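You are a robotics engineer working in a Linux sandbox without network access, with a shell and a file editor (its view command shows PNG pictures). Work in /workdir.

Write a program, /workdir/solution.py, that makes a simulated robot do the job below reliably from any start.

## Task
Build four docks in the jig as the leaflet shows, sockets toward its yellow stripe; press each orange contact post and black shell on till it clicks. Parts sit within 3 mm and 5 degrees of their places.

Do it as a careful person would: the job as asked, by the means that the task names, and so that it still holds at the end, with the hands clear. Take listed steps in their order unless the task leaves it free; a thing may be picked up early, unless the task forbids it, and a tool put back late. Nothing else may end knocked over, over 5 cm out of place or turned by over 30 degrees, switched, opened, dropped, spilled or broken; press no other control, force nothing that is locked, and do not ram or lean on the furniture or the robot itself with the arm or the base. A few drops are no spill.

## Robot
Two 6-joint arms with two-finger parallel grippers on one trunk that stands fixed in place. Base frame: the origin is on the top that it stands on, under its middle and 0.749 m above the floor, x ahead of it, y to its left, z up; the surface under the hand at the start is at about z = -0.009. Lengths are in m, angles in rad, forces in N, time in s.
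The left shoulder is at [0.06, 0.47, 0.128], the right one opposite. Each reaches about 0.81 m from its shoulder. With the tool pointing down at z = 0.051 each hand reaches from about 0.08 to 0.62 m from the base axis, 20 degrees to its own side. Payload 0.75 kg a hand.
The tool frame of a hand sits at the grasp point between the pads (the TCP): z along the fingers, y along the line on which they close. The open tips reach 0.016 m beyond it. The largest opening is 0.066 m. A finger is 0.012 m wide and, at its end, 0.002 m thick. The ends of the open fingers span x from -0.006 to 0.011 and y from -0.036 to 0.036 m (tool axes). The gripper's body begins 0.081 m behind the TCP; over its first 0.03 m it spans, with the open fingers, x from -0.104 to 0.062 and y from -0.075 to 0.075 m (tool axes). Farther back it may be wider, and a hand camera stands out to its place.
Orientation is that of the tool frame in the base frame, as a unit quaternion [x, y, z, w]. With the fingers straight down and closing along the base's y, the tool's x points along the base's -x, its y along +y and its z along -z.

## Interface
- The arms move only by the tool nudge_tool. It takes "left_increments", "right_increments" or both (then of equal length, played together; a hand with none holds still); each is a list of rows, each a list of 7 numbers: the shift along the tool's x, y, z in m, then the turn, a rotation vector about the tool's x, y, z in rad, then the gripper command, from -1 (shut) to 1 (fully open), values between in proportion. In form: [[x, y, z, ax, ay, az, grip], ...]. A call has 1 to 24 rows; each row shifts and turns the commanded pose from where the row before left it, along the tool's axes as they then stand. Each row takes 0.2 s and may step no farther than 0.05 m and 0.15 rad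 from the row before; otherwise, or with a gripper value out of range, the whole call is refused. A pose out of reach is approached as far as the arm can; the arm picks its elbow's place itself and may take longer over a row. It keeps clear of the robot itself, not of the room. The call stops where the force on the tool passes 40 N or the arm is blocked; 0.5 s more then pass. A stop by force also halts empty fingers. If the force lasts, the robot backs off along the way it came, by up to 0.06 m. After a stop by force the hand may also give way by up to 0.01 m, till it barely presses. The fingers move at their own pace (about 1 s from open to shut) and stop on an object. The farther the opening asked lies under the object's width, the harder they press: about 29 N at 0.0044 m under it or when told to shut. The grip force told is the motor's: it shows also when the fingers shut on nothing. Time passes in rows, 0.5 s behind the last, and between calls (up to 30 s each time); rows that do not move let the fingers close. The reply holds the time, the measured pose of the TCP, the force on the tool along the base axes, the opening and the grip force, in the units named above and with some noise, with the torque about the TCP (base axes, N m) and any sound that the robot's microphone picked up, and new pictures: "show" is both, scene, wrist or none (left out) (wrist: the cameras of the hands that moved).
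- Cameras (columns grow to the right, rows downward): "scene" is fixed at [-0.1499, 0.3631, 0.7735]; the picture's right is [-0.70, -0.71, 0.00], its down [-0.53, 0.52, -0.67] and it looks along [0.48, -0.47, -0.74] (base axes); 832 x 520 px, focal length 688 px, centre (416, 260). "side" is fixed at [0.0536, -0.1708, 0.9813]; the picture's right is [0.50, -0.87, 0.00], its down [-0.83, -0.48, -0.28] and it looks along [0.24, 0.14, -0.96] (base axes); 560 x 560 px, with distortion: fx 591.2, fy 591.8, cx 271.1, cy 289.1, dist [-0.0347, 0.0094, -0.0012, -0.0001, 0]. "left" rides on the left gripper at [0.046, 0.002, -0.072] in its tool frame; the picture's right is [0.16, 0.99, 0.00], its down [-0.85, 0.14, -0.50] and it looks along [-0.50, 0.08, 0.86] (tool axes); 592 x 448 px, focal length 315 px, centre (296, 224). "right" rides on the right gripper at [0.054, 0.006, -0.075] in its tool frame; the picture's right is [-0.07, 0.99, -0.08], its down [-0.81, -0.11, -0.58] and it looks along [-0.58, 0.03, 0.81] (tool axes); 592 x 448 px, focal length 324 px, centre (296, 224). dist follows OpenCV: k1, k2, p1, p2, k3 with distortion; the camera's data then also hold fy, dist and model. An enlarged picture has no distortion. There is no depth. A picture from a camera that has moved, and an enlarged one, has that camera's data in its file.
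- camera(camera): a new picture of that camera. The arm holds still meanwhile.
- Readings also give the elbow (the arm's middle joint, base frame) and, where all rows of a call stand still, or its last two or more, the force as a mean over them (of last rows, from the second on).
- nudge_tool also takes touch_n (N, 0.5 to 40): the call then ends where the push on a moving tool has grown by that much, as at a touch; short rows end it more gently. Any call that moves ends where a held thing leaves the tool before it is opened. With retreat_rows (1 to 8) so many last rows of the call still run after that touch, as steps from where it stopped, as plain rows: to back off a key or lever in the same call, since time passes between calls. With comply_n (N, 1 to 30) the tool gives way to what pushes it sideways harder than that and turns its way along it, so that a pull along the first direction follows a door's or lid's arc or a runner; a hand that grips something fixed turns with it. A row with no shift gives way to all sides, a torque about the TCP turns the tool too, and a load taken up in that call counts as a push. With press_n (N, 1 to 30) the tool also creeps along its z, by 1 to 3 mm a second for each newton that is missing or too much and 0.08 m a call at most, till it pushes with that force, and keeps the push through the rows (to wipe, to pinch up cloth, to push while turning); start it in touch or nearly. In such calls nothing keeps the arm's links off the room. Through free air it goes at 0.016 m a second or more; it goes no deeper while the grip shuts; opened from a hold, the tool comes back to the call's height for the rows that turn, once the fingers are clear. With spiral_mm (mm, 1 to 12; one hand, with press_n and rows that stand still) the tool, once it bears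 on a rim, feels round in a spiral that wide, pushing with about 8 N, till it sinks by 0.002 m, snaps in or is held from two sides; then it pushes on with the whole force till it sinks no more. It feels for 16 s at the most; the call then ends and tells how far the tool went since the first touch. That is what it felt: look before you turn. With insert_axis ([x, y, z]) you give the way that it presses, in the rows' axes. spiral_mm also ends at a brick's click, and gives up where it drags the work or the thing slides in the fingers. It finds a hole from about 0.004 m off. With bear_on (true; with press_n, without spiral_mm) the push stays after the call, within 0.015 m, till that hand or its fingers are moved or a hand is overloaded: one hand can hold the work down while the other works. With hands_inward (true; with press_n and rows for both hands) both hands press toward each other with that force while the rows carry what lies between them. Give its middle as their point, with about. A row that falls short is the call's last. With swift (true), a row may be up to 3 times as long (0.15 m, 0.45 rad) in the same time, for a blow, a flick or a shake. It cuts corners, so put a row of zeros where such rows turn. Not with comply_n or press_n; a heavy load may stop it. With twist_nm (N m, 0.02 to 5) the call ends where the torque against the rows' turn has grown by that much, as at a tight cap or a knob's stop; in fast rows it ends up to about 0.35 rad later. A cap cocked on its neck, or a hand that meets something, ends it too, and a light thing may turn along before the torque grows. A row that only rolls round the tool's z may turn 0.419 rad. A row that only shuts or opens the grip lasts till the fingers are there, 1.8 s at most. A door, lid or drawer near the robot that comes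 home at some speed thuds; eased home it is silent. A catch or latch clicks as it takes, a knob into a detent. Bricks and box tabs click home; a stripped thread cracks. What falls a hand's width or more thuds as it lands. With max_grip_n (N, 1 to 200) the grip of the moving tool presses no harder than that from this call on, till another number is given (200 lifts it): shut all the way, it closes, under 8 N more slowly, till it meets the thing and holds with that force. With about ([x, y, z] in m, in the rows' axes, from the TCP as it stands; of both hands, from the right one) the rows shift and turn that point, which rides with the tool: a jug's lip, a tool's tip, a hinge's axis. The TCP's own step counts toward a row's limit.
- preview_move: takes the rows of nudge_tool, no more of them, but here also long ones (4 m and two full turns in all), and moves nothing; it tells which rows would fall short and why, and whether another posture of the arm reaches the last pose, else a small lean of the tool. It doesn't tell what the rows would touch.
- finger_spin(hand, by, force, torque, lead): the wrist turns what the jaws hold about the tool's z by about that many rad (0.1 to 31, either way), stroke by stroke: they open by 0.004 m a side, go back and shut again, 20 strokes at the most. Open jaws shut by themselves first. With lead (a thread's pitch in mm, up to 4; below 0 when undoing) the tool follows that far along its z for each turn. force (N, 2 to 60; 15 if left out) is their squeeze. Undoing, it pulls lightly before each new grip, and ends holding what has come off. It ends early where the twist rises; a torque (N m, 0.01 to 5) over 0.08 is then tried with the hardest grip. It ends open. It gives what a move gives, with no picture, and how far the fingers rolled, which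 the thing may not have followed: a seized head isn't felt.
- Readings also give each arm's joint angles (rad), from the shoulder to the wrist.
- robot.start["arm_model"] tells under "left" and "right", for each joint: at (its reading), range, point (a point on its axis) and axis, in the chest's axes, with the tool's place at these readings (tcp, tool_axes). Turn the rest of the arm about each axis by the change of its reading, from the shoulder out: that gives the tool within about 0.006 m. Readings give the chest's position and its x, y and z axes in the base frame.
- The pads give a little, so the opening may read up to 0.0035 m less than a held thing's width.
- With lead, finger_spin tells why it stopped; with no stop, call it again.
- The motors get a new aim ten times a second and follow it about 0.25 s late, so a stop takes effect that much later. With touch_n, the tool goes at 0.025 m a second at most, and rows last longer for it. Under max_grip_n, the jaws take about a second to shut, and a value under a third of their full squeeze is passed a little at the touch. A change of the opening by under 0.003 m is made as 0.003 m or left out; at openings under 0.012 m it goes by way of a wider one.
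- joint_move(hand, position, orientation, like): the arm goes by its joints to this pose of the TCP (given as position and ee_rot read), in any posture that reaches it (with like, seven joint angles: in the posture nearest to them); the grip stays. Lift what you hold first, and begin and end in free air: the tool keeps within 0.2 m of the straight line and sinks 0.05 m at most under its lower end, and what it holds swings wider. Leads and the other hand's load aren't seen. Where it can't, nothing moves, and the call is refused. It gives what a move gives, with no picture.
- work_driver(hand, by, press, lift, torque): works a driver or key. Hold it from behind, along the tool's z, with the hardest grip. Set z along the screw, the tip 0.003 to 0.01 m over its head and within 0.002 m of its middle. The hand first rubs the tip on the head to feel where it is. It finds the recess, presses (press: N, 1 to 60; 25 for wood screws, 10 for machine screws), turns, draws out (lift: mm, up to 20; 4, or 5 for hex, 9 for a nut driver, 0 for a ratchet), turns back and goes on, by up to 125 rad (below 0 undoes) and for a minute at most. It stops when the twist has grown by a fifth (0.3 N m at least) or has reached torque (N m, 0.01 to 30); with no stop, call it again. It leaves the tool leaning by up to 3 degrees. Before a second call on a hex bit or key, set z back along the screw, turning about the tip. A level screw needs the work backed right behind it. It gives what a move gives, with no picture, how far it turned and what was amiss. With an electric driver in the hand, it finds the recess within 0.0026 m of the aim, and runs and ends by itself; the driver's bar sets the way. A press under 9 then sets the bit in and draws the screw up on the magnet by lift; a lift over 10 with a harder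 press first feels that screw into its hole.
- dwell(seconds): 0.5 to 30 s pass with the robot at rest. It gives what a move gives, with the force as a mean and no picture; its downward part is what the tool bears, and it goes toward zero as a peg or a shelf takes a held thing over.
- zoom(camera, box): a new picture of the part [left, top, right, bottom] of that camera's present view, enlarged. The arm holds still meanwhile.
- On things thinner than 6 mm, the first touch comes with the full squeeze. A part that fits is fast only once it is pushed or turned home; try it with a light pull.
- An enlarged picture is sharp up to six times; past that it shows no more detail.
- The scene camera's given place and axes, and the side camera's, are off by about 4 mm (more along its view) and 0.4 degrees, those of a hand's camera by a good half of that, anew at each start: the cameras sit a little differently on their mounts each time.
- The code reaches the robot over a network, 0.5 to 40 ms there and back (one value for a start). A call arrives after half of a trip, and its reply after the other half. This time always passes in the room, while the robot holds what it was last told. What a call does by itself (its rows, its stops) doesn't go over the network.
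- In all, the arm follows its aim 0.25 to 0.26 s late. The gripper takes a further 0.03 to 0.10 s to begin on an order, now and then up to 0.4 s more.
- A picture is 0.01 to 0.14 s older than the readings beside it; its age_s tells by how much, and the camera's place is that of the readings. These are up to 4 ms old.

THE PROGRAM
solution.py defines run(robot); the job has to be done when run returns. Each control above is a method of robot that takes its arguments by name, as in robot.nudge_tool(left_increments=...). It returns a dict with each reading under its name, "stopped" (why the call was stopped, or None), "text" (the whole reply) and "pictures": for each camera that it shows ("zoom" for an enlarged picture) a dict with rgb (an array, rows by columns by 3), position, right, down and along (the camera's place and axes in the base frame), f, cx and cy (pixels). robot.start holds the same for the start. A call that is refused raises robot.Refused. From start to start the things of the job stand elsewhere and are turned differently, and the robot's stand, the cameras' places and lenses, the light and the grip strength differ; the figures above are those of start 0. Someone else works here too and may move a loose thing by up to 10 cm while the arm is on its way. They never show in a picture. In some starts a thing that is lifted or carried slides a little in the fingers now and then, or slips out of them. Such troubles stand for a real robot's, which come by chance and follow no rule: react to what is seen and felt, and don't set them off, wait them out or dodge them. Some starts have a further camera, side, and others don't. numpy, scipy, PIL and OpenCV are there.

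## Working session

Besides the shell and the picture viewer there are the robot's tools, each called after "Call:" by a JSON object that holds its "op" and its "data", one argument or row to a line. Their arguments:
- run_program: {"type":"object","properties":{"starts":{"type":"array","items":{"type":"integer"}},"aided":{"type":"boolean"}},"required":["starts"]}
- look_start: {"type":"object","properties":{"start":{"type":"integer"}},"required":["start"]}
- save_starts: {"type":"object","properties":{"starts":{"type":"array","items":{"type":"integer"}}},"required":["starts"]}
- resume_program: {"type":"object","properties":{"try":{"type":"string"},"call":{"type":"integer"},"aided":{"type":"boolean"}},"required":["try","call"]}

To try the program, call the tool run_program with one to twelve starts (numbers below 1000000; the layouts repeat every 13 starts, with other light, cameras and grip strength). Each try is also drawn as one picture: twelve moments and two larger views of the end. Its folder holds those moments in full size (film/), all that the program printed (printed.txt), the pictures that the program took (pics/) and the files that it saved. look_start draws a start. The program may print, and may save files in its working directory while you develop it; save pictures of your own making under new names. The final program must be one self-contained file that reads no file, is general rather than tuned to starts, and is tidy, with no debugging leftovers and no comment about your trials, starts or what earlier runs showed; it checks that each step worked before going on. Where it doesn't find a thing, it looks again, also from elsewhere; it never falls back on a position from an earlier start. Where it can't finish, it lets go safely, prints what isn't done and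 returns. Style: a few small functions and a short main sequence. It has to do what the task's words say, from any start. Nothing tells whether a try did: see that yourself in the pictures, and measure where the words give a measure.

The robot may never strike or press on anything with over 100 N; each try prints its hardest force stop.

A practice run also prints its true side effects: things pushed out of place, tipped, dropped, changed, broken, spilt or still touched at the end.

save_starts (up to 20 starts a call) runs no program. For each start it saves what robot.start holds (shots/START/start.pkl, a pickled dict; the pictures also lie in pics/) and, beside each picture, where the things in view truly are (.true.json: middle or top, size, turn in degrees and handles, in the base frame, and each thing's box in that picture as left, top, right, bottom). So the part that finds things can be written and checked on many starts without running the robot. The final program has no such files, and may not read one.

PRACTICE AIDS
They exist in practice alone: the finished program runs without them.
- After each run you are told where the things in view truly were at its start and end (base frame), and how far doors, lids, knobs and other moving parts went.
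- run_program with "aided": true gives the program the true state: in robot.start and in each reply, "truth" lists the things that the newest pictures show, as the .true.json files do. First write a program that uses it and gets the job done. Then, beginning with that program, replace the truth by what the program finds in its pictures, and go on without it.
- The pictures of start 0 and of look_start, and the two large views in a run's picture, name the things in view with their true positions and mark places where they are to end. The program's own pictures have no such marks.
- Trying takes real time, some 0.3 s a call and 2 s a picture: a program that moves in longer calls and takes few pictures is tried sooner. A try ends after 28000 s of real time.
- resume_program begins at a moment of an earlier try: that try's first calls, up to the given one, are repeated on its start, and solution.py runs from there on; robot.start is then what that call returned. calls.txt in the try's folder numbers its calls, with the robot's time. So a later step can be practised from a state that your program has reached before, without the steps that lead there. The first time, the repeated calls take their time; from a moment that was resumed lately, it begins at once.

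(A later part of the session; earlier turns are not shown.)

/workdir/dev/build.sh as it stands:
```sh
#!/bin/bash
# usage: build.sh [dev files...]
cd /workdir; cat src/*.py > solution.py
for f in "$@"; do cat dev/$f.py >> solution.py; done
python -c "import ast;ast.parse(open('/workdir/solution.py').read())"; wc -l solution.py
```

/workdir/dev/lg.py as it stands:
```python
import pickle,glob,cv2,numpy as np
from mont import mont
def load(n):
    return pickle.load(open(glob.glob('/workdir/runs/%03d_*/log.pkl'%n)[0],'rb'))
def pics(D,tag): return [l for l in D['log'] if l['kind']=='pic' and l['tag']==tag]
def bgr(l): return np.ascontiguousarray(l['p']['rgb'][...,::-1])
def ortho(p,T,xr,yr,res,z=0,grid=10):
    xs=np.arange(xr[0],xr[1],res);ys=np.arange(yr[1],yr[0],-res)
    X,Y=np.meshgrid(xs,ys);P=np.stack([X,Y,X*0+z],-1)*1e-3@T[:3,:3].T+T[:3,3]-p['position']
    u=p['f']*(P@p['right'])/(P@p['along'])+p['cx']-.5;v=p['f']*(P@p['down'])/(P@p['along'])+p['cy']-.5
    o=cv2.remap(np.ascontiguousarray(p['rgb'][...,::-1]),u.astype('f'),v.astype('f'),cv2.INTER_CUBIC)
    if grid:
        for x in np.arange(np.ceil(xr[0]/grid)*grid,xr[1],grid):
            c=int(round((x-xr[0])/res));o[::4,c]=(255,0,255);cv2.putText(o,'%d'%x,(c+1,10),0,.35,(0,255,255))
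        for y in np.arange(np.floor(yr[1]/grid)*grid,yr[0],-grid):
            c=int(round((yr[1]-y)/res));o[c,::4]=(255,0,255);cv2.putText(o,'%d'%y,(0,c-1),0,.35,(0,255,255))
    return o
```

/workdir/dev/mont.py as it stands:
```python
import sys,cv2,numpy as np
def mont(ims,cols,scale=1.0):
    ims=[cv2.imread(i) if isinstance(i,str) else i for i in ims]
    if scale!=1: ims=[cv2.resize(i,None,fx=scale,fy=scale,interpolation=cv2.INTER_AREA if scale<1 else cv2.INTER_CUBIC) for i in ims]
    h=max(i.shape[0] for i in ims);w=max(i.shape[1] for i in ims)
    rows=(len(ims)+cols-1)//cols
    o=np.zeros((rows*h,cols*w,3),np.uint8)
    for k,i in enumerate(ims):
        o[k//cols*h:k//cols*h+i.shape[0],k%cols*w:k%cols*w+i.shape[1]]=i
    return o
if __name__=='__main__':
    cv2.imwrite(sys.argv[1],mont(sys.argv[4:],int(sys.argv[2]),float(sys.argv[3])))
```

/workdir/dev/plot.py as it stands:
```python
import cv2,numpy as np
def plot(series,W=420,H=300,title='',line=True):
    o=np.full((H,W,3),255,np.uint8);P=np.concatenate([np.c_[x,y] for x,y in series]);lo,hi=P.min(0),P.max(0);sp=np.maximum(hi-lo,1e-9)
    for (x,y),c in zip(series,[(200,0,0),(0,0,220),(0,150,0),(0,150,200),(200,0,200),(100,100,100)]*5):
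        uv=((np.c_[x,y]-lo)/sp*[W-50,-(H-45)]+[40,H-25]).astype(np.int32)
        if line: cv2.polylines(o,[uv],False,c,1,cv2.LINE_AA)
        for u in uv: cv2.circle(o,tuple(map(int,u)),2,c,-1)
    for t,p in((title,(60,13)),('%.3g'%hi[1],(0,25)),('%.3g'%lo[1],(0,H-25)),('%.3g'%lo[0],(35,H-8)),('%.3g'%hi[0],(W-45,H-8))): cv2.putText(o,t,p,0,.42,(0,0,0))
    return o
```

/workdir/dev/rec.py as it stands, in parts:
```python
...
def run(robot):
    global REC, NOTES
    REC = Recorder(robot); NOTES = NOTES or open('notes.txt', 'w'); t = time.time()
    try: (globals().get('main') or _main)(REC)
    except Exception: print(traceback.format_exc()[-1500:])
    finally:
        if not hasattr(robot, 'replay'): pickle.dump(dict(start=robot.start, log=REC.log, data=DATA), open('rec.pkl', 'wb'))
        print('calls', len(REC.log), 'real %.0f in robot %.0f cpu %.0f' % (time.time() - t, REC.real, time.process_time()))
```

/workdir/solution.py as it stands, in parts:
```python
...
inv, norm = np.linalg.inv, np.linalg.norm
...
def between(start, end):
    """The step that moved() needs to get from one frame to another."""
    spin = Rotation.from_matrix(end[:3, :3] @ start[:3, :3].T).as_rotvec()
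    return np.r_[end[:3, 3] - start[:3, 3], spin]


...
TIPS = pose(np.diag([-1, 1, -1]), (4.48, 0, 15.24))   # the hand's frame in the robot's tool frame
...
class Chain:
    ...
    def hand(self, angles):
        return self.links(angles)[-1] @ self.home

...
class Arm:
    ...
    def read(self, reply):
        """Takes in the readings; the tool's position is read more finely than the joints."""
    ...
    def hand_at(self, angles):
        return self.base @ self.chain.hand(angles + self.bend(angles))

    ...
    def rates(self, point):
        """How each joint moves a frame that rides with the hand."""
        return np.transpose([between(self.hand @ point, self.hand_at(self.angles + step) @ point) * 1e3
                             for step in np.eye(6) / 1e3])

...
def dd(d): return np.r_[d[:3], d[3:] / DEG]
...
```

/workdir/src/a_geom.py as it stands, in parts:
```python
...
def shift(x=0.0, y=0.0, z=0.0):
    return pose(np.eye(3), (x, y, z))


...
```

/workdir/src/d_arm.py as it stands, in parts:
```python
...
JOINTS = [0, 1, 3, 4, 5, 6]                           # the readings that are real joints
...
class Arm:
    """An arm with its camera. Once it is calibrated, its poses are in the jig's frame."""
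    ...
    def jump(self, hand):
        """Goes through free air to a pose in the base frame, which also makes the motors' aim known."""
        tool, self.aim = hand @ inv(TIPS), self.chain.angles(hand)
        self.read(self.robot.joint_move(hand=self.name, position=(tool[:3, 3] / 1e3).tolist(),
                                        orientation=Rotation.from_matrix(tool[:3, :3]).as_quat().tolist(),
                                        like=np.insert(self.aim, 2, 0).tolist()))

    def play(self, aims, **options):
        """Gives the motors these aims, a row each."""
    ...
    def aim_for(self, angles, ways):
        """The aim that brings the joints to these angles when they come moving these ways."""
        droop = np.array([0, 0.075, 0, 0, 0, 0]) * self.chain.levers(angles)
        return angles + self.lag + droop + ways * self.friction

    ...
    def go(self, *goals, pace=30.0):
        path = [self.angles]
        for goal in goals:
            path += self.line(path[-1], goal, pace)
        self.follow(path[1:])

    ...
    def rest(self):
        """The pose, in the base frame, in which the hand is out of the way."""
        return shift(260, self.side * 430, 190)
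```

Call:
{"op": "run_program", "data": {
  "starts": [0,3,8]
}}

```text
start 0: the program ran to its end; ended at 226 s after 77 calls; force stops 0; side effects: none; picture: runs/008_start0/film.png
truly, at the start (base frame, m): base plate middle [0.25, 0.165, 0.006], turned -108.0 degrees; circuit board middle [0.41, 0.063, 0.008], turned -83.0 degrees; ring weight middle [0.33, 0.122, 0.0], turned -154.0 degrees; base plate middle [0.276, 0.243, 0.006], turned -29.0 degrees; circuit board middle [0.418, -0.005, 0.008], turned -83.0 degrees; ring weight middle [0.342, 0.061, 0.004], turned -83.0 degrees; base plate middle [0.354, 0.167, 0.006], turned -109.0 degrees; circuit board middle [0.426, -0.073, 0.008], turned -83.0 degrees; ring weight middle [0.333, 0.029, 0.0], turned -47.0 degrees; base plate middle [0.369, 0.239, 0.006], turned -66.0 degrees; circuit board middle [0.435, -0.141, 0.008], turned -83.0 degrees; ring weight middle [0.355, -0.009, 0.0], turned -35.0 degrees; contact post middle [0.354, -0.09, 0.013], turned 96.0 degrees; dock shell middle [0.315, -0.267, 0.017], turned -49.0 degrees; contact post middle [0.38, -0.126, 0.001], turned 176.0 degrees; dock shell middle [0.302, -0.343, 0.017], turned 90.0 degrees
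truly, at the end (base frame, m): base plate middle [0.25, 0.165, 0.006], turned -108.0 degrees; circuit board middle [0.41, 0.063, 0.008], turned -83.0 degrees; ring weight middle [0.33, 0.122, 0.0], turned -154.0 degrees; base plate middle [0.276, 0.243, 0.006], turned -29.0 degrees; circuit board middle [0.418, -0.005, 0.008], turned -83.0 degrees; ring weight middle [0.342, 0.061, 0.004], turned -83.0 degrees; base plate middle [0.354, 0.167, 0.006], turned -109.0 degrees; circuit board middle [0.426, -0.073, 0.008], turned -83.0 degrees; ring weight middle [0.333, 0.029, 0.0], turned -47.0 degrees; base plate middle [0.369, 0.239, 0.006], turned -66.0 degrees; circuit board middle [0.435, -0.141, 0.008], turned -83.0 degrees; ring weight middle [0.355, -0.009, 0.0], turned -35.0 degrees; contact post middle [0.354, -0.09, 0.013], turned 96.0 degrees; dock shell middle [0.315, -0.267, 0.017], turned -49.0 degrees; contact post middle [0.38, -0.126, 0.001], turned 176.0 degrees; dock shell middle [0.302, -0.343, 0.017], turned 90.0 degrees
left 9 rms [0.34 0.28 0.44 0.31 0.13 0.07] off [ 0.   -1.83  7.28 28.15 -4.81 49.82] sag [-0.    1.46 18.08 17.83 -2.68 -1.17]
right 9 rms [0.31 0.39 0.33 0.29 0.08 0.08] off [ 0.   -8.38 -0.42 25.98 -4.25  1.37] sag [ 0.    1.81 31.41  9.38  2.8   0.29]
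scale 1.0033 ['(264.4 -60.4 11.8 | 0.0 0.0 -83.6)', '(270.2 -54.3 15.7 | 0.0 0.0 -82.9)']
Traceback (most recent call last):
  File "solution.py", line 644, in run
    try: (globals().get('main') or _main)(REC)
         ~~~~~~~~~~~~~~~~~~~~~~~~~~~~~~~~^^^^^
  File "solution.py", line 668, in main
    a.go(shift(z=30)@G);a.go(G,pace=5);e0=between(a.hand,G);n=len(REC.log);a.settle(G,(.15,.15,.7,.015,.015,.015));e=between(a.hand,G);n=len(REC.log)-n
    ~~~~^^^^^^^^^^^^^^^
  File "solution.py", line 471, in go
    path += self.line(path[-1], goal, pace)
            ~~~~~~~~~^^^^^^^^^^^^^^^^^^^^^^
  File "solution.py", line 459, in line
    raise Trouble(f"a pose is out of the {self.name} arm's reach")
<run_path>.Trouble: a pose is out of the left arm's reach

calls 77 real 166 in robot 157 cpu 9

start 3: the program ran to its end; ended at 622 s after 329 calls; force stops 0; side effects: none; picture: runs/008_start3/film.png
truly, at the start (base frame, m): base plate middle [0.3, 0.172, 0.009], turned -120.0 degrees; circuit board middle [0.414, 0.047, 0.012], turned -101.0 degrees; ring weight middle [0.342, 0.102, 0.004], turned -10.0 degrees; base plate middle [0.349, 0.355, 0.004], turned 6.0 degrees; circuit board middle [0.401, -0.021, 0.012], turned -101.0 degrees; ring weight middle [0.348, 0.065, 0.008], turned -101.0 degrees; base plate middle [0.38, 0.178, 0.009], turned -137.0 degrees; circuit board middle [0.389, -0.089, 0.012], turned -101.0 degrees; ring weight middle [0.34, 0.021, 0.008], turned -101.0 degrees; base plate middle [0.443, 0.231, 0.009], turned 75.0 degrees; circuit board middle [0.376, -0.157, 0.012], turned -101.0 degrees; ring weight middle [0.347, -0.008, 0.004], turned 37.0 degrees; contact post middle [0.307, -0.057, 0.016], turned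 -113.0 degrees; dock shell middle [0.218, -0.231, 0.021], turned 3.0 degrees; contact post middle [0.325, -0.17, 0.004], turned -128.0 degrees; dock shell middle [0.197, -0.32, 0.021], turned -61.0 degrees
truly, at the end (base frame, m): base plate middle [0.3, 0.172, 0.009], turned -120.0 degrees; circuit board middle [0.414, 0.047, 0.012], turned -101.0 degrees; ring weight middle [0.342, 0.102, 0.004], turned -10.0 degrees; base plate middle [0.349, 0.355, 0.004], turned 6.0 degrees; circuit board middle [0.401, -0.021, 0.012], turned -101.0 degrees; ring weight middle [0.348, 0.065, 0.008], turned -101.0 degrees; base plate middle [0.38, 0.178, 0.009], turned -137.0 degrees; circuit board middle [0.389, -0.089, 0.012], turned -101.0 degrees; ring weight middle [0.34, 0.021, 0.008], turned -101.0 degrees; base plate middle [0.443, 0.231, 0.009], turned 75.0 degrees; circuit board middle [0.376, -0.157, 0.012], turned -101.0 degrees; ring weight middle [0.347, -0.008, 0.004], turned 37.0 degrees; contact post middle [0.307, -0.057, 0.016], turned -113.0 degrees; dock shell middle [0.218, -0.231, 0.021], turned 3.0 degrees; contact post middle [0.325, -0.17, 0.004], turned -128.0 degrees; dock shell middle [0.197, -0.32, 0.021], turned -61.0 degrees
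left 9 rms [0.31 0.2  0.38 0.3  0.17 0.06] off [  0.    -0.25   8.48 -48.03  -3.6  -15.44] sag [ -0.    -2.21   5.19 -13.77  17.8    2.7 ]
right 9 rms [0.14 0.28 0.4  0.23 0.12 0.09] off [  0.   -13.33   7.91  38.36  29.81  -7.52] sag [ -0.   -10.03   3.49   5.37  15.21   5.32]
scale 1.0137 ['(248.0 -20.3 12.9 | 0.0 0.0 -99.8)', '(230.4 -23.3 15.3 | 0.0 0.0 -100.3)']
left [11, 3, 14, 14, 14, 14, 14, 14] lag [ 1.56  3.85  7.04 -0.84 -4.86 -1.34] fr [ 3.68 20.44  7.12  1.94  3.35  2.49]
right [14, 14, 1, 14, 0, 14, 14, 7] lag [  0.42  -0.5   16.72  -0.38 -13.51   3.15] fr [ 2.6  20.57  8.61  3.43  3.86  1.61]
calls 329 real 442 in robot 432 cpu 11

start 8: the program ran to its end; ended at 282 s after 105 calls; force stops 0; side effects: none; picture: runs/008_start8/film.png
truly, at the start (base frame, m): base plate middle [0.295, 0.168, 0.015], turned 142.0 degrees; circuit board middle [0.426, 0.04, 0.017], turned -97.0 degrees; ring weight middle [0.364, 0.098, 0.013], turned -97.0 degrees; base plate middle [0.333, 0.24, 0.015], turned 175.0 degrees; circuit board middle [0.418, -0.03, 0.017], turned -97.0 degrees; ring weight middle [0.369, 0.04, 0.009], turned 151.0 degrees; base plate middle [0.383, 0.15, 0.015], turned -70.0 degrees; circuit board middle [0.41, -0.099, 0.017], turned -97.0 degrees; ring weight middle [0.344, 0.024, 0.009], turned -62.0 degrees; base plate middle [0.432, 0.23, 0.015], turned -48.0 degrees; circuit board middle [0.402, -0.168, 0.017], turned -97.0 degrees; ring weight middle [0.349, -0.035, 0.013], turned -97.0 degrees; contact post middle [0.359, -0.074, 0.01], turned -141.0 degrees; dock shell middle [0.245, -0.263, 0.026], turned 151.0 degrees; contact post middle [0.327, -0.132, 0.021], turned 71.0 degrees; dock shell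 middle [0.223, -0.354, 0.026], turned 78.0 degrees
truly, at the end (base frame, m): base plate middle [0.295, 0.168, 0.015], turned 142.0 degrees; circuit board middle [0.426, 0.04, 0.017], turned -97.0 degrees; ring weight middle [0.364, 0.098, 0.013], turned -97.0 degrees; base plate middle [0.333, 0.24, 0.015], turned 175.0 degrees; circuit board middle [0.418, -0.03, 0.017], turned -97.0 degrees; ring weight middle [0.369, 0.04, 0.009], turned 151.0 degrees; base plate middle [0.383, 0.15, 0.015], turned -70.0 degrees; circuit board middle [0.41, -0.099, 0.017], turned -97.0 degrees; ring weight middle [0.344, 0.024, 0.009], turned -62.0 degrees; base plate middle [0.432, 0.23, 0.015], turned -48.0 degrees; circuit board middle [0.402, -0.168, 0.017], turned -97.0 degrees; ring weight middle [0.349, -0.035, 0.013], turned -97.0 degrees; contact post middle [0.359, -0.074, 0.01], turned -141.0 degrees; dock shell middle [0.245, -0.263, 0.026], turned 151.0 degrees; contact post middle [0.327, -0.132, 0.021], turned 71.0 degrees; dock shell middle [0.223, -0.354, 0.026], turned 78.0 degrees
left 9 rms [0.25 0.25 0.18 0.35 0.13 0.07] off [  0.    -0.03   4.48  -0.31 -26.44 136.23] sag [ 0.   -6.62  9.13  9.89  5.44  2.85]
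right 9 rms [0.39 0.22 0.24 0.25 0.09 0.04] off [  0.    -7.15   4.07 -17.29  34.58  -7.17] sag [ -0.    -4.2    9.32 -15.64  14.79  -0.32]
scale 1.0267 ['(262.7 -46.2 19.0 | 0.0 0.0 -96.8)', '(254.1 -49.0 21.1 | 0.0 0.0 -97.0)']
Traceback (most recent call last):
  File "solution.py", line 644, in run
    try: (globals().get('main') or _main)(REC)
         ~~~~~~~~~~~~~~~~~~~~~~~~~~~~~~~~^^^^^
  File "solution.py", line 668, in main
    a.go(shift(z=30)@G);a.go(G,pace=5);e0=between(a.hand,G);n=len(REC.log);a.settle(G,(.15,.15,.7,.015,.015,.015));e=between(a.hand,G);n=len(REC.log)-n
    ~~~~^^^^^^^^^^^^^^^
  File "solution.py", line 471, in go
    path += self.line(path[-1], goal, pace)
            ~~~~~~~~~^^^^^^^^^^^^^^^^^^^^^^
  File "solution.py", line 459, in line
    raise Trouble(f"a pose is out of the {self.name} arm's reach")
<run_path>.Trouble: a pose is out of the left arm's reach

calls 105 real 208 in robot 199 cpu 9
```

```bash
cd /workdir; grep go runs/008_start3/notes.txt; cat > dev/t3.py <<'E'
import pickle,sys,numpy as np
np.set_printoptions(precision=1,suppress=True,linewidth=220,formatter={'float':lambda x:'%5.1f'%x})
D=pickle.load(open(sys.argv[1]+'/rec.pkl','rb'));last=None
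for d in D['data']:
    if d['k']=='follow':
        if int(sys.argv[2])<=d['n']<=int(sys.argv[3]): print(d['n'],'want',(d['goal']-d['q0'])*1e3,'got',(d['q']-d['q0'])*1e3,'daim',(d['aim']-last)*1e3,'lag',(d['aim']-d['q'])*1e3)
        last=d['aim']
E
python dev/t3.py runs/008_start3 108 142
```

```text
[87] go [-0.47 -1.88  1.2   0.06  0.    0.01] n 11 [-0.09 -0.09 -0.58  0.45  0.12  0.25] arc [-1.49 -1.28 -3.06 -0.54  0.62  0.02]
[95] go [ 0.08  1.57  2.4   0.03 -0.19  0.14] n 3 [ 0.03  0.03  0.16 -0.62  0.39  0.12] arc [ 0.48  0.51  1.72  0.12 -0.14  0.01]
[114] go [-0.38  0.37  1.24  0.21 -0.37  0.25] n 14 [ 0.74 -0.23  0.77 -0.67  0.21  0.26] arc [ 0.95  0.69 -1.34  0.09 -0.11 -0.01]
[132] go [ 1.69  0.99  4.77  0.51 -0.39  0.24] n 14 [-0.43  0.29  0.45  0.63 -0.55 -0.06] arc [-0.18 -0.21 -1.96 -0.22  0.1  -0.08]
[150] go [-0.4   1.98  2.13  0.11 -0.38 -0.12] n 14 [ 0.07  0.25 -0.51 -0.32 -0.02 -0.27] arc [-0.1   0.01  1.06  0.07 -0.06  0.01]
[168] go [ 0.9   1.14  2.14  0.2  -0.17 -0.17] n 14 [-0.3  -0.14  0.11 -0.39  0.32 -0.12] arc [-0.11  0.12  0.08  0.08  0.06 -0.05]
[186] go [-0.5  -0.09  0.94  0.25 -0.05 -0.14] n 14 [ 0.85  0.37  0.31  0.5  -0.59 -0.01] arc [ 0.57  0.9   2.01  0.38 -0.23 -0.04]
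[204] go [ 1.07 -0.41 -0.51  0.01  0.03 -0.05] n 14 [-0.22 -0.89  0.91  0.37 -0.26  0.59] arc [ 0.2   0.47  0.52  0.14 -0.22  0.03]
[232] go [ 0.36  0.08 -0.57 -0.    0.18  0.03] n 14 [-0.61  0.07  0.32 -0.12  0.54 -0.53] arc [ 0.54  0.31  0.94  0.12 -0.07  0.01]
[251] go [ 0.3  -0.87 -1.29 -0.28 -0.36 -0.06] n 14 [ 0.91 -0.26 -0.47  0.31  0.11 -0.53] arc [ 0.5  -0.05 -0.01  0.07 -0.1   0.05]
[256] go [ 0.72 -1.15 -1.98 -0.3  -0.39 -0.36] n 1 [-0.1   0.12 -0.07  0.02 -0.05 -0.35] arc [ 0.4  -0.31 -1.11 -0.13 -0.2  -0.02]
[274] go [-0.    0.56 -0.36  0.06  0.11 -0.14] n 14 [-0.32  0.45  0.17 -0.23  0.13 -0.44] arc [0.56 0.02 2.04 0.11 0.02 0.05]
[278] go [ 0.04 -0.08 -0.47 -0.05 -0.24 -0.03] n 0 [ 0.04 -0.08 -0.47 -0.05 -0.24 -0.03] arc [ 0.31  0.84 -1.21  0.09 -0.16  0.1 ]
[296] go [ 0.3   0.02  0.68  0.15  0.04 -0.12] n 14 [ 0.95 -0.96 -0.43  0.64 -0.55 -0.33] arc [ 0.17 -0.51  1.78  0.    0.1   0.05]
[314] go [ 0.05  1.18 -0.14 -0.09  0.1  -0.02] n 14 [ 1.38 -0.59 -0.21 -0.56 -0.26  0.29] arc [-0.26  0.24 -1.13 -0.02 -0.06 -0.13]
[325] go [ 1.21  0.32 -0.15  0.13  0.22  0.03] n 7 [0.13 0.1  0.03 0.03 0.55 0.06] arc [ 0.11  0.17 -1.23 -0.04 -0.13 -0.02]Traceback (most recent call last):
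  File "/workdir/dev/t3.py", line 3, in <module>
    D=pickle.load(open(sys.argv[1]+'/rec.pkl','rb'));last=None
                  ~~~~^^^^^^^^^^^^^^^^^^^^^^^^^^^^^
FileNotFoundError: [Errno 2] No such file or directory: 'runs/008_start3/rec.pkl'
```

```bash
cd /workdir; ls -la runs/008_start3; sed -i "s/if not hasattr(robot, 'replay'):/if type(robot).__name__ != 'Replay':/" dev/rec.py; sed -n 100,110p runs/008_start3/calls.txt
```

```text
total 1520
drwxr-xr-x  4 agent agent    4096 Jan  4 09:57 .
drwxr-xr-x 13 agent agent    4096 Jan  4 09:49 ..
-rw-r--r--  1 agent agent    7326 Jan  1  1970 calls.txt
drwxr-xr-x  2 agent agent    4096 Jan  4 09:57 film
-rw-r--r--  1 agent agent 1483854 Jan  1  1970 film.png
-rw-r--r--  1 agent agent    2398 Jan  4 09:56 notes.txt
drwxr-xr-x  2 agent agent    4096 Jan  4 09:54 pics
-rw-r--r--  1 agent agent     654 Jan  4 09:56 printed.txt
-rw-r--r--  1 agent agent   35714 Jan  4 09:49 solution.py
100 270.4 s nudge_tool
101 271.5 s nudge_tool
102 272.6 s nudge_tool
103 273.7 s nudge_tool
104 274.8 s nudge_tool
105 276.0 s nudge_tool
106 277.1 s nudge_tool
107 278.2 s nudge_tool
108 279.3 s nudge_tool
109 280.4 s nudge_tool
110 281.6 s nudge_tool
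```

```bash
cd /workdir; cat > dev/m2.py <<'E'
def main(robot):
    arms=[Arm(robot,n) for n in('left','right')]
    for a in arms: a.jump(a.rest())
    a=arms[1];a.go(shift(270,-60,120));a.go(shift(270,-60,90),pace=5)
    def rec(tag): DATA.append(dict(k=tag,aim=a.aim,q=a.angles,raw=np.array(a.reply['right_joint angles'])[JOINTS],F=np.r_[a.reply['right_wrist_force'],a.reply['right_moment']]))
    c=a.aim_for(a.angles,0);a.play([c+s*a.friction*f for f in(1.6,1.3,1.1,.9,.7) for s in(1,-1)]+[c]);rec('hold')
    for i in range(3): a.play([c]);rec('hold')
    E=np.eye(6)/1e3
    for j,st,n in((3,.7,12),(4,1,12),(0,.7,12),(2,1.5,10),(1,3,10)):
        for k in [*range(1,n+1),*range(n-1,-n-1,-1),0]:
            a.play([c+E[j]*st*k]);rec('q%d'%j)
    for j,st,n in((3,.7,12),(4,1,12),(5,1,12)):
        for k in [*range(1,n+1),*range(n-1,-n-1,-1),0]:
            a.play([c+E[j]*st*k+E[1]*6,c+E[j]*st*k]);rec('w%d'%j)
E
dev/build.sh rec m2
```

```text
662 solution.py
```

Call:
{"op": "run_program", "data": {
  "starts": [3]
}}

```text
start 3: the program ran to its end; ended at 250 s after 294 calls; force stops 0; side effects: none; picture: runs/009_start3/film.png
truly, at the start (base frame, m): base plate middle [0.3, 0.172, 0.009], turned -120.0 degrees; circuit board middle [0.414, 0.047, 0.012], turned -101.0 degrees; ring weight middle [0.342, 0.102, 0.004], turned -10.0 degrees; base plate middle [0.349, 0.355, 0.004], turned 6.0 degrees; circuit board middle [0.401, -0.021, 0.012], turned -101.0 degrees; ring weight middle [0.348, 0.065, 0.008], turned -101.0 degrees; base plate middle [0.38, 0.178, 0.009], turned -137.0 degrees; circuit board middle [0.389, -0.089, 0.012], turned -101.0 degrees; ring weight middle [0.34, 0.021, 0.008], turned -101.0 degrees; base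 plate middle [0.443, 0.231, 0.009], turned 75.0 degrees; circuit board middle [0.376, -0.157, 0.012], turned -101.0 degrees; ring weight middle [0.347, -0.008, 0.004], turned 37.0 degrees; contact post middle [0.307, -0.057, 0.016], turned -113.0 degrees; dock shell middle [0.218, -0.231, 0.021], turned 3.0 degrees; contact post middle [0.325, -0.17, 0.004], turned -128.0 degrees; dock shell middle [0.197, -0.32, 0.021], turned -61.0 degrees
truly, at the end (base frame, m): base plate middle [0.3, 0.172, 0.009], turned -120.0 degrees; circuit board middle [0.414, 0.047, 0.012], turned -101.0 degrees; ring weight middle [0.342, 0.102, 0.004], turned -10.0 degrees; base plate middle [0.349, 0.355, 0.004], turned 6.0 degrees; circuit board middle [0.401, -0.021, 0.012], turned -101.0 degrees; ring weight middle [0.348, 0.065, 0.008], turned -101.0 degrees; base plate middle [0.38, 0.178, 0.009], turned -137.0 degrees; circuit board middle [0.389, -0.089, 0.012], turned -101.0 degrees; ring weight middle [0.34, 0.021, 0.008], turned -101.0 degrees; base plate middle [0.443, 0.231, 0.009], turned 75.0 degrees; circuit board middle [0.376, -0.157, 0.012], turned -101.0 degrees; ring weight middle [0.347, -0.008, 0.004], turned 37.0 degrees; contact post middle [0.307, -0.057, 0.016], turned -113.0 degrees; dock shell middle [0.218, -0.231, 0.021], turned 3.0 degrees; contact post middle [0.325, -0.17, 0.004], turned -128.0 degrees; dock shell middle [0.197, -0.32, 0.021], turned -61.0 degrees
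calls 294 real 177 in robot 176 cpu 1
```

```bash
cd /workdir/dev; cat > k4.py <<'E'
from lg import *
from plot import plot
import sys
D=pickle.load(open(glob.glob('../runs/%s*/rec.pkl'%sys.argv[1])[0],'rb'));ims=[]
for t in dict.fromkeys(d['k'] for d in D['data']):
    if t=='follow': continue
    R=[d for d in D['data'] if d['k']==t];A=np.array([d['aim'] for d in R])*1e3;Q=np.array([d['q'] for d in R])*1e3;x=np.arange(len(R));j=int(t[1]) if t[1].isdigit() else 0
    ims.append(plot([(x,A[:,j]-A[-1,j]),(x,Q[:,j]-A[-1,j])]+[(x,Q[:,i]-Q[0,i]) for i in range(5) if i!=j],620,330,title=t))
cv2.imwrite('/tmp/a.png',mont(ims,3))
E
python k4.py 009
```

```text
(no output)
```

View /tmp/a.png

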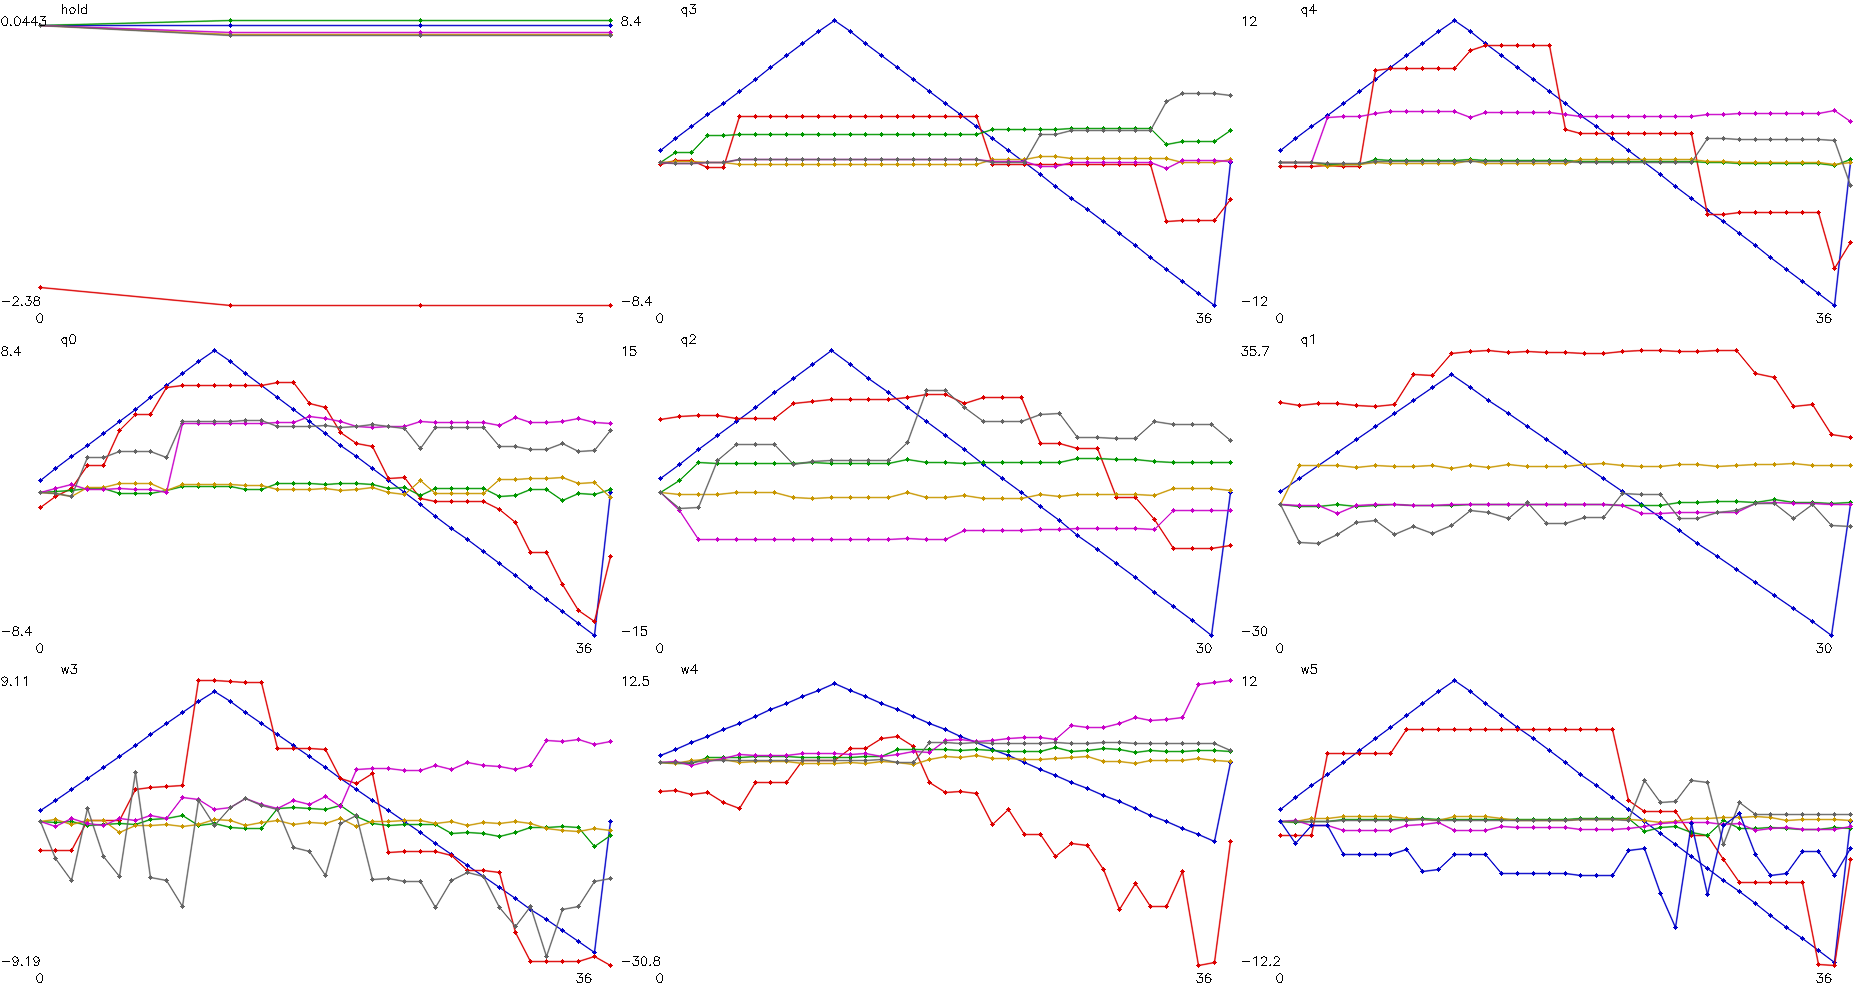

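```bash
cd /workdir/dev; cat > k5.py <<'E'
import pickle,glob,sys
exec(open('/workdir/solution.py').read())
np.set_printoptions(linewidth=220,formatter={'float':lambda x:'%6.2f'%x})
D=pickle.load(open(glob.glob('../runs/009*/rec.pkl')[0],'rb'))
class R: start=D['start']
a=Arm(R,'right');c=[d for d in D['data'] if d['k']=='hold'][0]['aim']
print(D['log'][10][2]['text'])
for t in sys.argv[1:]:
  for d in [d for d in D['data'] if d['k']==t]:
    a.angles=d['q'];a.hand=a.hand_at(d['q']);J=a.rates(inv(TIPS));J[:3]/=1e3
    print(t,'%5.1f'%((d['aim']-c).sum()*1e3),np.round((d['raw']-c.round(3))*1e3).astype(int),'err',dd(between(a.hand_at(d['aim']),a.hand)),'tau',-J.T@d['F'])
E
python k5.py w4 q1
```

```text
time: 25.3
left_position: [0.2651, 0.4292, 0.2019]
left_ee_rot: [0.001, 1.0, 0.001, -0.01]
left_wrist_force: [3.3, -1.2, 2.0]
left_moment: [0.05, 0.16, -0.03]
left_width: 0.066
left_grasp_force: 0.0
left_joint angles: [0.194, -0.482, 0.0, 2.119, 0.002, 1.525, 0.192]
left_elbow: [-0.025, 0.4871, 0.4211]
right_position: [0.2753, -0.0604, 0.0968]
right_ee_rot: [0.002, 1.0, -0.007, -0.004]
right_wrist_force: [1.2, 3.6, 0.6]
right_moment: [-0.07, 0.1, 0.0]
right_width: 0.066
right_grasp_force: 0.1
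right_joint angles: [1.087, 0.422, 0.0, 1.422, 0.0, 1.314, 1.089]
right_elbow: [0.142, -0.313, 0.3769]
right joints allow a turn about the tool's z of: [1.92, -4.014]
chest position: [0.0, 0.0001, 0.1281]
chest axes: [[1.0, 0.0, 0.0], [0.0, 1.0, 0.0], [0.0, 0.0, 1.0]]
w4   1.0 [ 0 15  8 -5 -5  1] err [  0.41  -2.30  -9.24  -1.04   0.21  -0.01] tau [  0.31  -0.24  -0.70   0.16  -0.34   0.02]
w4   2.0 [ 0 15  8 -5 -5  1] err [  0.51  -2.20  -9.25  -1.00   0.19  -0.01] tau [  0.04   0.17   0.26   0.06   0.20   0.02]
w4   3.0 [ 0 15  8 -5 -5  1] err [  0.78  -1.75  -9.23  -0.90   0.14  -0.02] tau [ -0.27   0.27   0.36  -0.07   0.19   0.02]
w4   4.0 [ 0 15  8 -5 -5  1] err [  0.32  -1.57  -9.52  -0.90   0.16   0.03] tau [  0.12  -0.20  -0.10   0.07   0.11  -0.00]
w4   5.0 [ 0 15  8 -5 -7  1] err [  0.55  -1.22  -9.63  -0.79   0.10   0.03] tau [ -0.23   0.62   1.02  -0.10   0.59  -0.00]
w4   6.0 [ 0 15 10 -5 -7  1] err [  0.61  -1.00  -9.65  -0.71   0.06   0.03] tau [  0.07   0.17   0.21   0.04   0.17   0.03]
w4   7.0 [ 0 15 10 -5 -3  1] err [  0.28  -1.48  -9.63  -0.85   0.14   0.04] tau [ -0.27   0.59   0.76  -0.11   0.29   0.01]
w4   8.0 [ 0 15 10 -5 -3  1] err [  0.38  -1.29  -9.64  -0.80   0.11   0.04] tau [  0.12   0.47   0.41   0.06   0.19   0.02]
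w4   9.0 [ 0 15 10 -5 -3  1] err [  0.48  -1.10  -9.64  -0.75   0.09   0.04] tau [ -0.02  -0.60   0.13   0.03   0.45  -0.00]
w4  10.0 [ 0 15 10 -5  0  1] err [  0.27  -1.62  -9.55  -0.87   0.14   0.03] tau [  0.19   0.33   0.46   0.14   0.18   0.03]
w4  11.0 [ 0 15 10 -5  0  1] err [  0.37  -1.43  -9.55  -0.82   0.12   0.03] tau [  0.15   0.52   1.16   0.06   0.64  -0.03]
w4  12.0 [ 0 15 10 -5  0  1] err [  0.47  -1.24  -9.56  -0.77   0.09   0.03] tau [  0.32   0.49   1.00   0.17   0.52   0.03]
w4  11.0 [ 0 15 10 -5  2  1] err [  0.25  -1.77  -9.54  -0.91   0.16   0.03] tau [  0.45  -0.46  -0.76   0.20  -0.28   0.02]
w4  10.0 [ 0 15 10 -5  2  1] err [  0.06  -1.95  -9.54  -0.96   0.20   0.04] tau [  0.23   0.41   0.17   0.09   0.01   0.04]
w4   9.0 [ 0 15 10 -5  4  1] err [ -0.17  -2.31  -9.52  -1.08   0.26   0.04] tau [  0.27  -0.30  -0.92   0.17  -0.48   0.02]
w4   8.0 [ 2 15 10 -5  4  1] err [ -0.69  -2.46  -9.53  -1.17   0.28   0.10] tau [ -0.06  -0.09  -0.09   0.01  -0.05   0.02]
w4   7.0 [ 2 15 10 -5  2  1] err [ -0.66  -2.49  -9.54  -1.15   0.27   0.10] tau [ -0.07  -0.45  -0.63  -0.02  -0.16   0.02]
w4   6.0 [ 2 15 10 -2 -3  1] err [ -0.79  -1.34  -9.90  -0.88   0.32   0.06] tau [  0.12   0.97   1.73   0.11   0.76  -0.01]
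w4   5.0 [ 2 15 11 -2 -5 -1] err [ -0.97  -1.71 -10.59  -0.96   0.36   0.17] tau [ -0.17  -0.09   0.05  -0.01   0.18   0.02]
w4   4.0 [ 2 15 11 -2 -5 -1] err [ -1.07  -1.99 -10.59  -1.02   0.39   0.17] tau [  0.47   0.40   0.23   0.22   0.01   0.03]
w4   3.0 [ 2 15 11 -2 -5 -1] err [ -1.18  -2.00 -10.58  -1.05   0.41   0.18] tau [  0.04   0.01  -0.33   0.07  -0.19  -0.01]
w4   2.0 [  2  15  11  -2 -10  -1] err [ -0.73  -1.39 -10.51  -0.86   0.30   0.17] tau [  0.34   0.73   1.71   0.10   0.87  -0.03]
w4   1.0 [ 2 15 11 -2 -8 -1] err [ -1.04  -2.09 -10.51  -1.03   0.39   0.16] tau [  0.11  -0.16  -0.37   0.08  -0.13   0.02]
w4   0.0 [  2  15  11  -2 -12  -1] err [ -0.80  -1.61 -10.52  -0.89   0.32   0.16] tau [  0.09   0.77   1.18  -0.01   0.46   0.01]
w4  -1.0 [  2  15  11  -2 -12  -1] err [ -0.90  -1.80 -10.52  -0.94   0.34   0.16] tau [  0.16   0.13   0.25   0.07   0.21  -0.02]
w4  -2.0 [  2  15  11  -2 -15  -1] err [ -0.88  -1.18 -10.52  -0.82   0.29   0.19] tau [ -0.30   0.48   1.34  -0.18   0.71  -0.02]
w4  -3.0 [  2  15  13  -2 -13  -1] err [ -1.22  -2.42 -11.20  -1.09   0.42   0.16] tau [  0.05  -0.63  -1.44   0.05  -0.72  -0.00]
w4  -4.0 [  2  15  13  -2 -13  -1] err [ -1.33  -2.44 -11.19  -1.11   0.44   0.17] tau [ -0.25  -0.22  -0.05  -0.07   0.13  -0.00]
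w4  -5.0 [  2  15  13  -2 -17  -1] err [ -1.17  -1.84 -10.84  -0.94   0.35   0.18] tau [ -0.48   0.01  -0.01  -0.22  -0.11  -0.02]
w4  -6.0 [  2  15  15  -2 -22  -1] err [ -0.69  -1.06 -11.04  -0.71   0.23   0.18] tau [  0.32   0.50   1.18   0.08   0.72   0.01]
w4  -7.0 [  2  15  15  -2 -19  -1] err [ -1.09  -2.32 -11.15  -0.99   0.37   0.16] tau [ -0.11   0.24  -0.15  -0.01  -0.13   0.02]
w4  -8.0 [  2  15  15  -2 -22  -1] err [ -0.88  -1.71 -11.24  -0.87   0.30   0.17] tau [  0.24   0.50   1.73   0.09   1.01  -0.01]
w4  -9.0 [  2  15  15  -2 -22  -1] err [ -0.98  -2.00 -11.34  -0.94   0.34   0.16] tau [  0.36  -0.03   0.60   0.11   0.39  -0.03]
w4 -10.0 [  2  15  15  -2 -17  -1] err [ -1.61  -3.24 -11.33  -1.26   0.51   0.16] tau [ -0.17  -0.41  -0.83  -0.04  -0.45   0.02]
w4 -11.0 [  2  15  20  -2 -31   1] err [ -1.05  -2.02 -12.94  -0.86   0.30   0.05] tau [  0.13  -0.03   0.96   0.04   0.77   0.03]
w4 -12.0 [  2  15  20  -2 -31  -1] err [ -1.24  -2.39 -12.95  -0.94   0.34   0.17] tau [ -0.24  -0.74  -0.52  -0.16   0.03  -0.03]
w4   0.0 [  2  15  20  -3 -13  -1] err [ -1.65  -3.83 -12.92  -1.30   0.46   0.17] tau [  0.21  -0.75  -1.47   0.03  -0.67  -0.03]
q1   3.0 [ 0 23 -6  0  4  2] err [  0.25  -0.05  -7.70  -0.94   0.48  -0.13] tau [ -0.14   0.20   0.85  -0.06   0.48  -0.01]
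q1   6.0 [ 0 23  3  0 -5  2] err [  0.11  -0.71  -8.64  -0.78   0.39  -0.14] tau [ -0.06   0.38   1.25  -0.01   0.69  -0.04]
q1   9.0 [ 0 23  3  0 -5  2] err [  0.25  -0.63  -7.44  -0.64   0.31  -0.15] tau [  0.21   0.16   0.45   0.03   0.32  -0.03]
q1  12.0 [ 0 23  3 -2 -3  2] err [  0.23  -0.98  -6.06  -0.64   0.20  -0.10] tau [ -0.05   0.79   0.31  -0.11  -0.16  -0.01]
q1  15.0 [ 0 23  3  0  0  2] err [ -0.17  -1.18  -4.38  -0.55   0.27  -0.14] tau [  0.21  -0.43  -1.49   0.15  -0.87   0.02]
q1  18.0 [ 0 23  3  0  0  2] err [ -0.29  -1.15  -3.00  -0.41   0.20  -0.13] tau [  0.10   0.40  -0.29   0.09  -0.49  -0.00]
q1  21.0 [ 0 23  3  0 -3  2] err [  0.08  -0.42  -1.81  -0.12   0.05  -0.13] tau [ -0.21   0.73   0.15  -0.03  -0.35   0.01]
q1  24.0 [ 0 30  3  0 -1  2] err [ -0.12  -0.92  -3.51  -0.40   0.19  -0.13] tau [ -0.56   0.72  -0.46  -0.23  -0.66   0.05]
q1  27.0 [ 0 30  3  0 -3  2] err [  0.07  -0.55  -2.14  -0.17   0.07  -0.13] tau [  0.30   0.82   0.23   0.17  -0.31   0.02]
q1  30.0 [ 0 36  3  0 -1  2] err [ -0.11  -0.81  -2.89  -0.33   0.16  -0.13] tau [ -0.27  -0.02  -0.74  -0.10  -0.46   0.01]
q1  27.0 [ 0 36  3  0  2  2] err [ -0.69  -1.77  -4.64  -0.72   0.36  -0.12] tau [ -0.12  -0.31  -1.56  -0.06  -0.96   0.02]
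q1  24.0 [ 0 36  3  0  2  2] err [ -0.67  -1.72  -6.01  -0.84   0.43  -0.12] tau [ -0.18   0.40   0.18  -0.02  -0.13  -0.00]
q1  21.0 [ 0 36  3  0  0  2] err [ -0.69  -1.68  -7.42  -0.93   0.48  -0.12] tau [ -0.04  -0.05  -0.89  -0.01  -0.64   0.01]
q1  18.0 [ 0 36  3  0  4  2] err [ -1.00  -2.46  -8.69  -1.26   0.64  -0.13] tau [ -0.01  -1.05  -1.78   0.01  -0.76  -0.03]
q1  15.0 [ 0 36  3  0 -1  2] err [ -0.61  -1.60 -10.09  -1.15   0.59  -0.12] tau [ -0.05   0.10   0.95  -0.02   0.62   0.04]
q1  12.0 [ 0 36  3  0 -1  2] err [ -0.67  -1.71 -11.47  -1.31   0.67  -0.12] tau [ -0.13   0.09   0.08  -0.10   0.08  -0.01]
q1   9.0 [ 0 36  3  0  0  2] err [ -0.92  -2.20 -12.86  -1.54   0.80  -0.12] tau [ -0.31  -0.59  -0.63  -0.17  -0.12  -0.03]
q1   6.0 [ 0 36  3  0  0  2] err [ -0.97  -2.39 -14.25  -1.71   0.88  -0.13] tau [  0.19  -0.63  -1.01   0.06  -0.39   0.02]
q1   3.0 [ 0 36  3  0  6  2] err [ -1.39  -3.51 -15.70  -2.14   1.10  -0.14] tau [  0.29  -1.23  -1.74   0.08  -0.66  -0.01]
q1   0.0 [ 0 36  3 -2  6  4] err [ -1.12  -3.63 -17.08  -2.33   1.08  -0.21] tau [  0.28  -0.58  -0.33   0.13  -0.03   0.03]
q1  -3.0 [ 0 36  3 -2  6  4] err [ -1.16  -3.72 -18.47  -2.48   1.16  -0.21] tau [  0.16  -0.90  -0.78   0.02  -0.12  -0.03]
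q1  -6.0 [ 0 36  3 -2  0  4] err [ -0.94  -2.71 -19.97  -2.36   1.10  -0.19] tau [  0.01  -0.12   0.96   0.06   0.76   0.02]
q1  -9.0 [ 0 36  3 -2  0  4] err [ -1.07  -2.80 -21.36  -2.51   1.19  -0.18] tau [ -0.43  -0.58   0.73  -0.18   0.84   0.00]
q1 -12.0 [ 0 36  3 -2  2  4] err [ -1.25  -2.95 -22.72  -2.72   1.30  -0.17] tau [ -0.11  -0.47   0.57  -0.03   0.70   0.02]
q1 -15.0 [ 0 36  3 -2  2  4] err [ -1.37  -3.20 -24.12  -2.90   1.40  -0.18] tau [  0.06  -1.26  -0.38   0.03   0.40  -0.01]
q1 -18.0 [ 0 30  3  0  4  4] err [ -1.74  -3.23 -23.17  -2.83   1.48  -0.21] tau [ -0.31  -0.64   0.63  -0.09   0.73   0.01]
q1 -21.0 [ 0 29  3  0  4  4] err [ -2.14  -3.10 -24.15  -2.94   1.56  -0.18] tau [ -0.00  -1.30  -0.26   0.07   0.47   0.01]
q1 -24.0 [ 0 23  3  0  0 -1] err [ -1.40  -2.50 -22.60  -2.60   1.36   0.08] tau [ -0.24  -0.47   0.45  -0.08   0.53   0.01]
q1 -27.0 [ 0 23  3  0  4 -1] err [ -1.69  -3.06 -23.95  -2.91   1.52   0.08] tau [  0.09  -1.17  -0.47   0.02   0.31  -0.01]
q1 -30.0 [ 0 16  3  0 -1 -1] err [ -0.94  -1.95 -22.17  -2.46   1.28   0.06] tau [ -0.17  -0.75   0.81  -0.10   0.87   0.02]
q1   0.0 [ 0 15  3  0 -1 -1] err [ -0.55  -1.12  -7.99  -0.89   0.46   0.07] tau [ -0.10  -0.25  -0.66  -0.02  -0.39  -0.01]
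```

```bash
cd /workdir; cat > dev/m2.py <<'E'
def main(robot):
    arms=[Arm(robot,n) for n in('left','right')]
    for a in arms: a.jump(a.rest())
    a=arms[1];a.go(shift(270,-60,120));a.go(shift(270,-60,90),pace=5)
    def rec(tag): DATA.append(dict(k=tag,aim=a.aim,q=a.angles,raw=np.array(a.reply['right_joint angles'])[JOINTS],F=np.r_[a.reply['right_wrist_force'],a.reply['right_moment']]))
    c=a.aim_for(a.angles,0)
    def centre(): a.jump(a.chain.hand(c));a.play([c+s*a.friction*f for f in(2,1.6,1.3,1.1) for s in(1,1,-1,-1)]+[c]*3);rec('hold')
    def raw(rows,tag,**k): a.read(robot.nudge_tool(right_increments=[[*map(float,r),1] for r in rows],**k));rec(tag)
    Z=[0]*6
    centre()
    for i in range(6): raw([Z]*3,'zero')
    for i in range(12): raw([[0,0,1e-5,0,0,0],Z,Z],'tiny')
    centre()
    for i in range(16): raw([[0,0,5e-4*(1,-1)[i%2],0,0,0],Z,Z],'zwig')
    centre();E=np.eye(6)/1e3
    for i in range(16): a.play([c+E[1]*5*(1,-1)[i%2]]*3);rec('swig')
    centre()
    for i in range(16): a.jump(a.chain.hand(c+E[1]*5*(1,-1)[i%2]));rec('jwig')
    centre()
    for k in [*range(1,11),*range(9,-11,-1)]: a.jump(a.chain.hand(c+E[4]*k));rec('j4')
    centre()
    for k in range(5,20): a.jump(a.chain.hand(c+E[1]*k*2));rec('j1')
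    centre()
    for i in range(16): raw([[0,3e-4,0,0,0,0],Z,Z],'y')
    for i in range(16): raw([[3e-4,0,0,0,0,0],Z,Z],'x')
    centre()
    for i in range(12): raw([[0,0,1.5e-3,0,0,0],Z,Z],'z')
E
dev/build.sh rec m2
cat > dev/k5.py <<'E'
import pickle,glob,sys
exec(open('/workdir/solution.py').read())
np.set_printoptions(linewidth=220,formatter={'float':lambda x:'%5.2f'%x,'int':lambda x:'%3d'%x})
D=pickle.load(open(glob.glob('/workdir/runs/010*/rec.pkl')[0],'rb'))
c=[d for d in D['data'] if d['k']=='hold'][0]['aim']
for t in dict.fromkeys(d['k'] for d in D['data']):
    if t=='follow': continue
    R=[d for d in D['data'] if d['k']==t];print(t);print(np.array([np.round((d['raw']-c.round(3))*1e3).astype(int) for d in R]).T);print(np.array([np.round(d['F'][:3]*10).astype(int) for d in R]).T)
E
```

```text
675 solution.py
```

Call:
{"op": "run_program", "data": {
  "starts": [3]
}}

```text
start 3: the program ran to its end; ended at 209 s after 177 calls; force stops 0; side effects: none; picture: runs/010_start3/film.png
truly, at the start (base frame, m): base plate middle [0.3, 0.172, 0.009], turned -120.0 degrees; circuit board middle [0.414, 0.047, 0.012], turned -101.0 degrees; ring weight middle [0.342, 0.102, 0.004], turned -10.0 degrees; base plate middle [0.349, 0.355, 0.004], turned 6.0 degrees; circuit board middle [0.401, -0.021, 0.012], turned -101.0 degrees; ring weight middle [0.348, 0.065, 0.008], turned -101.0 degrees; base plate middle [0.38, 0.178, 0.009], turned -137.0 degrees; circuit board middle [0.389, -0.089, 0.012], turned -101.0 degrees; ring weight middle [0.34, 0.021, 0.008], turned -101.0 degrees; base plate middle [0.443, 0.231, 0.009], turned 75.0 degrees; circuit board middle [0.376, -0.157, 0.012], turned -101.0 degrees; ring weight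 middle [0.347, -0.008, 0.004], turned 37.0 degrees; contact post middle [0.307, -0.057, 0.016], turned -113.0 degrees; dock shell middle [0.218, -0.231, 0.021], turned 3.0 degrees; contact post middle [0.325, -0.17, 0.004], turned -128.0 degrees; dock shell middle [0.197, -0.32, 0.021], turned -61.0 degrees
truly, at the end (base frame, m): base plate middle [0.3, 0.172, 0.009], turned -120.0 degrees; circuit board middle [0.414, 0.047, 0.012], turned -101.0 degrees; ring weight middle [0.342, 0.102, 0.004], turned -10.0 degrees; base plate middle [0.349, 0.355, 0.004], turned 6.0 degrees; circuit board middle [0.401, -0.021, 0.012], turned -101.0 degrees; ring weight middle [0.348, 0.065, 0.008], turned -101.0 degrees; base plate middle [0.38, 0.178, 0.009], turned -137.0 degrees; circuit board middle [0.389, -0.089, 0.012], turned -101.0 degrees; ring weight middle [0.34, 0.021, 0.008], turned -101.0 degrees; base plate middle [0.443, 0.231, 0.009], turned 75.0 degrees; circuit board middle [0.376, -0.157, 0.012], turned -101.0 degrees; ring weight middle [0.347, -0.008, 0.004], turned 37.0 degrees; contact post middle [0.307, -0.057, 0.016], turned -113.0 degrees; dock shell middle [0.218, -0.231, 0.021], turned 3.0 degrees; contact post middle [0.325, -0.17, 0.004], turned -128.0 degrees; dock shell middle [0.197, -0.32, 0.021], turned -61.0 degrees
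calls 177 real 143 in robot 143 cpu 1
```

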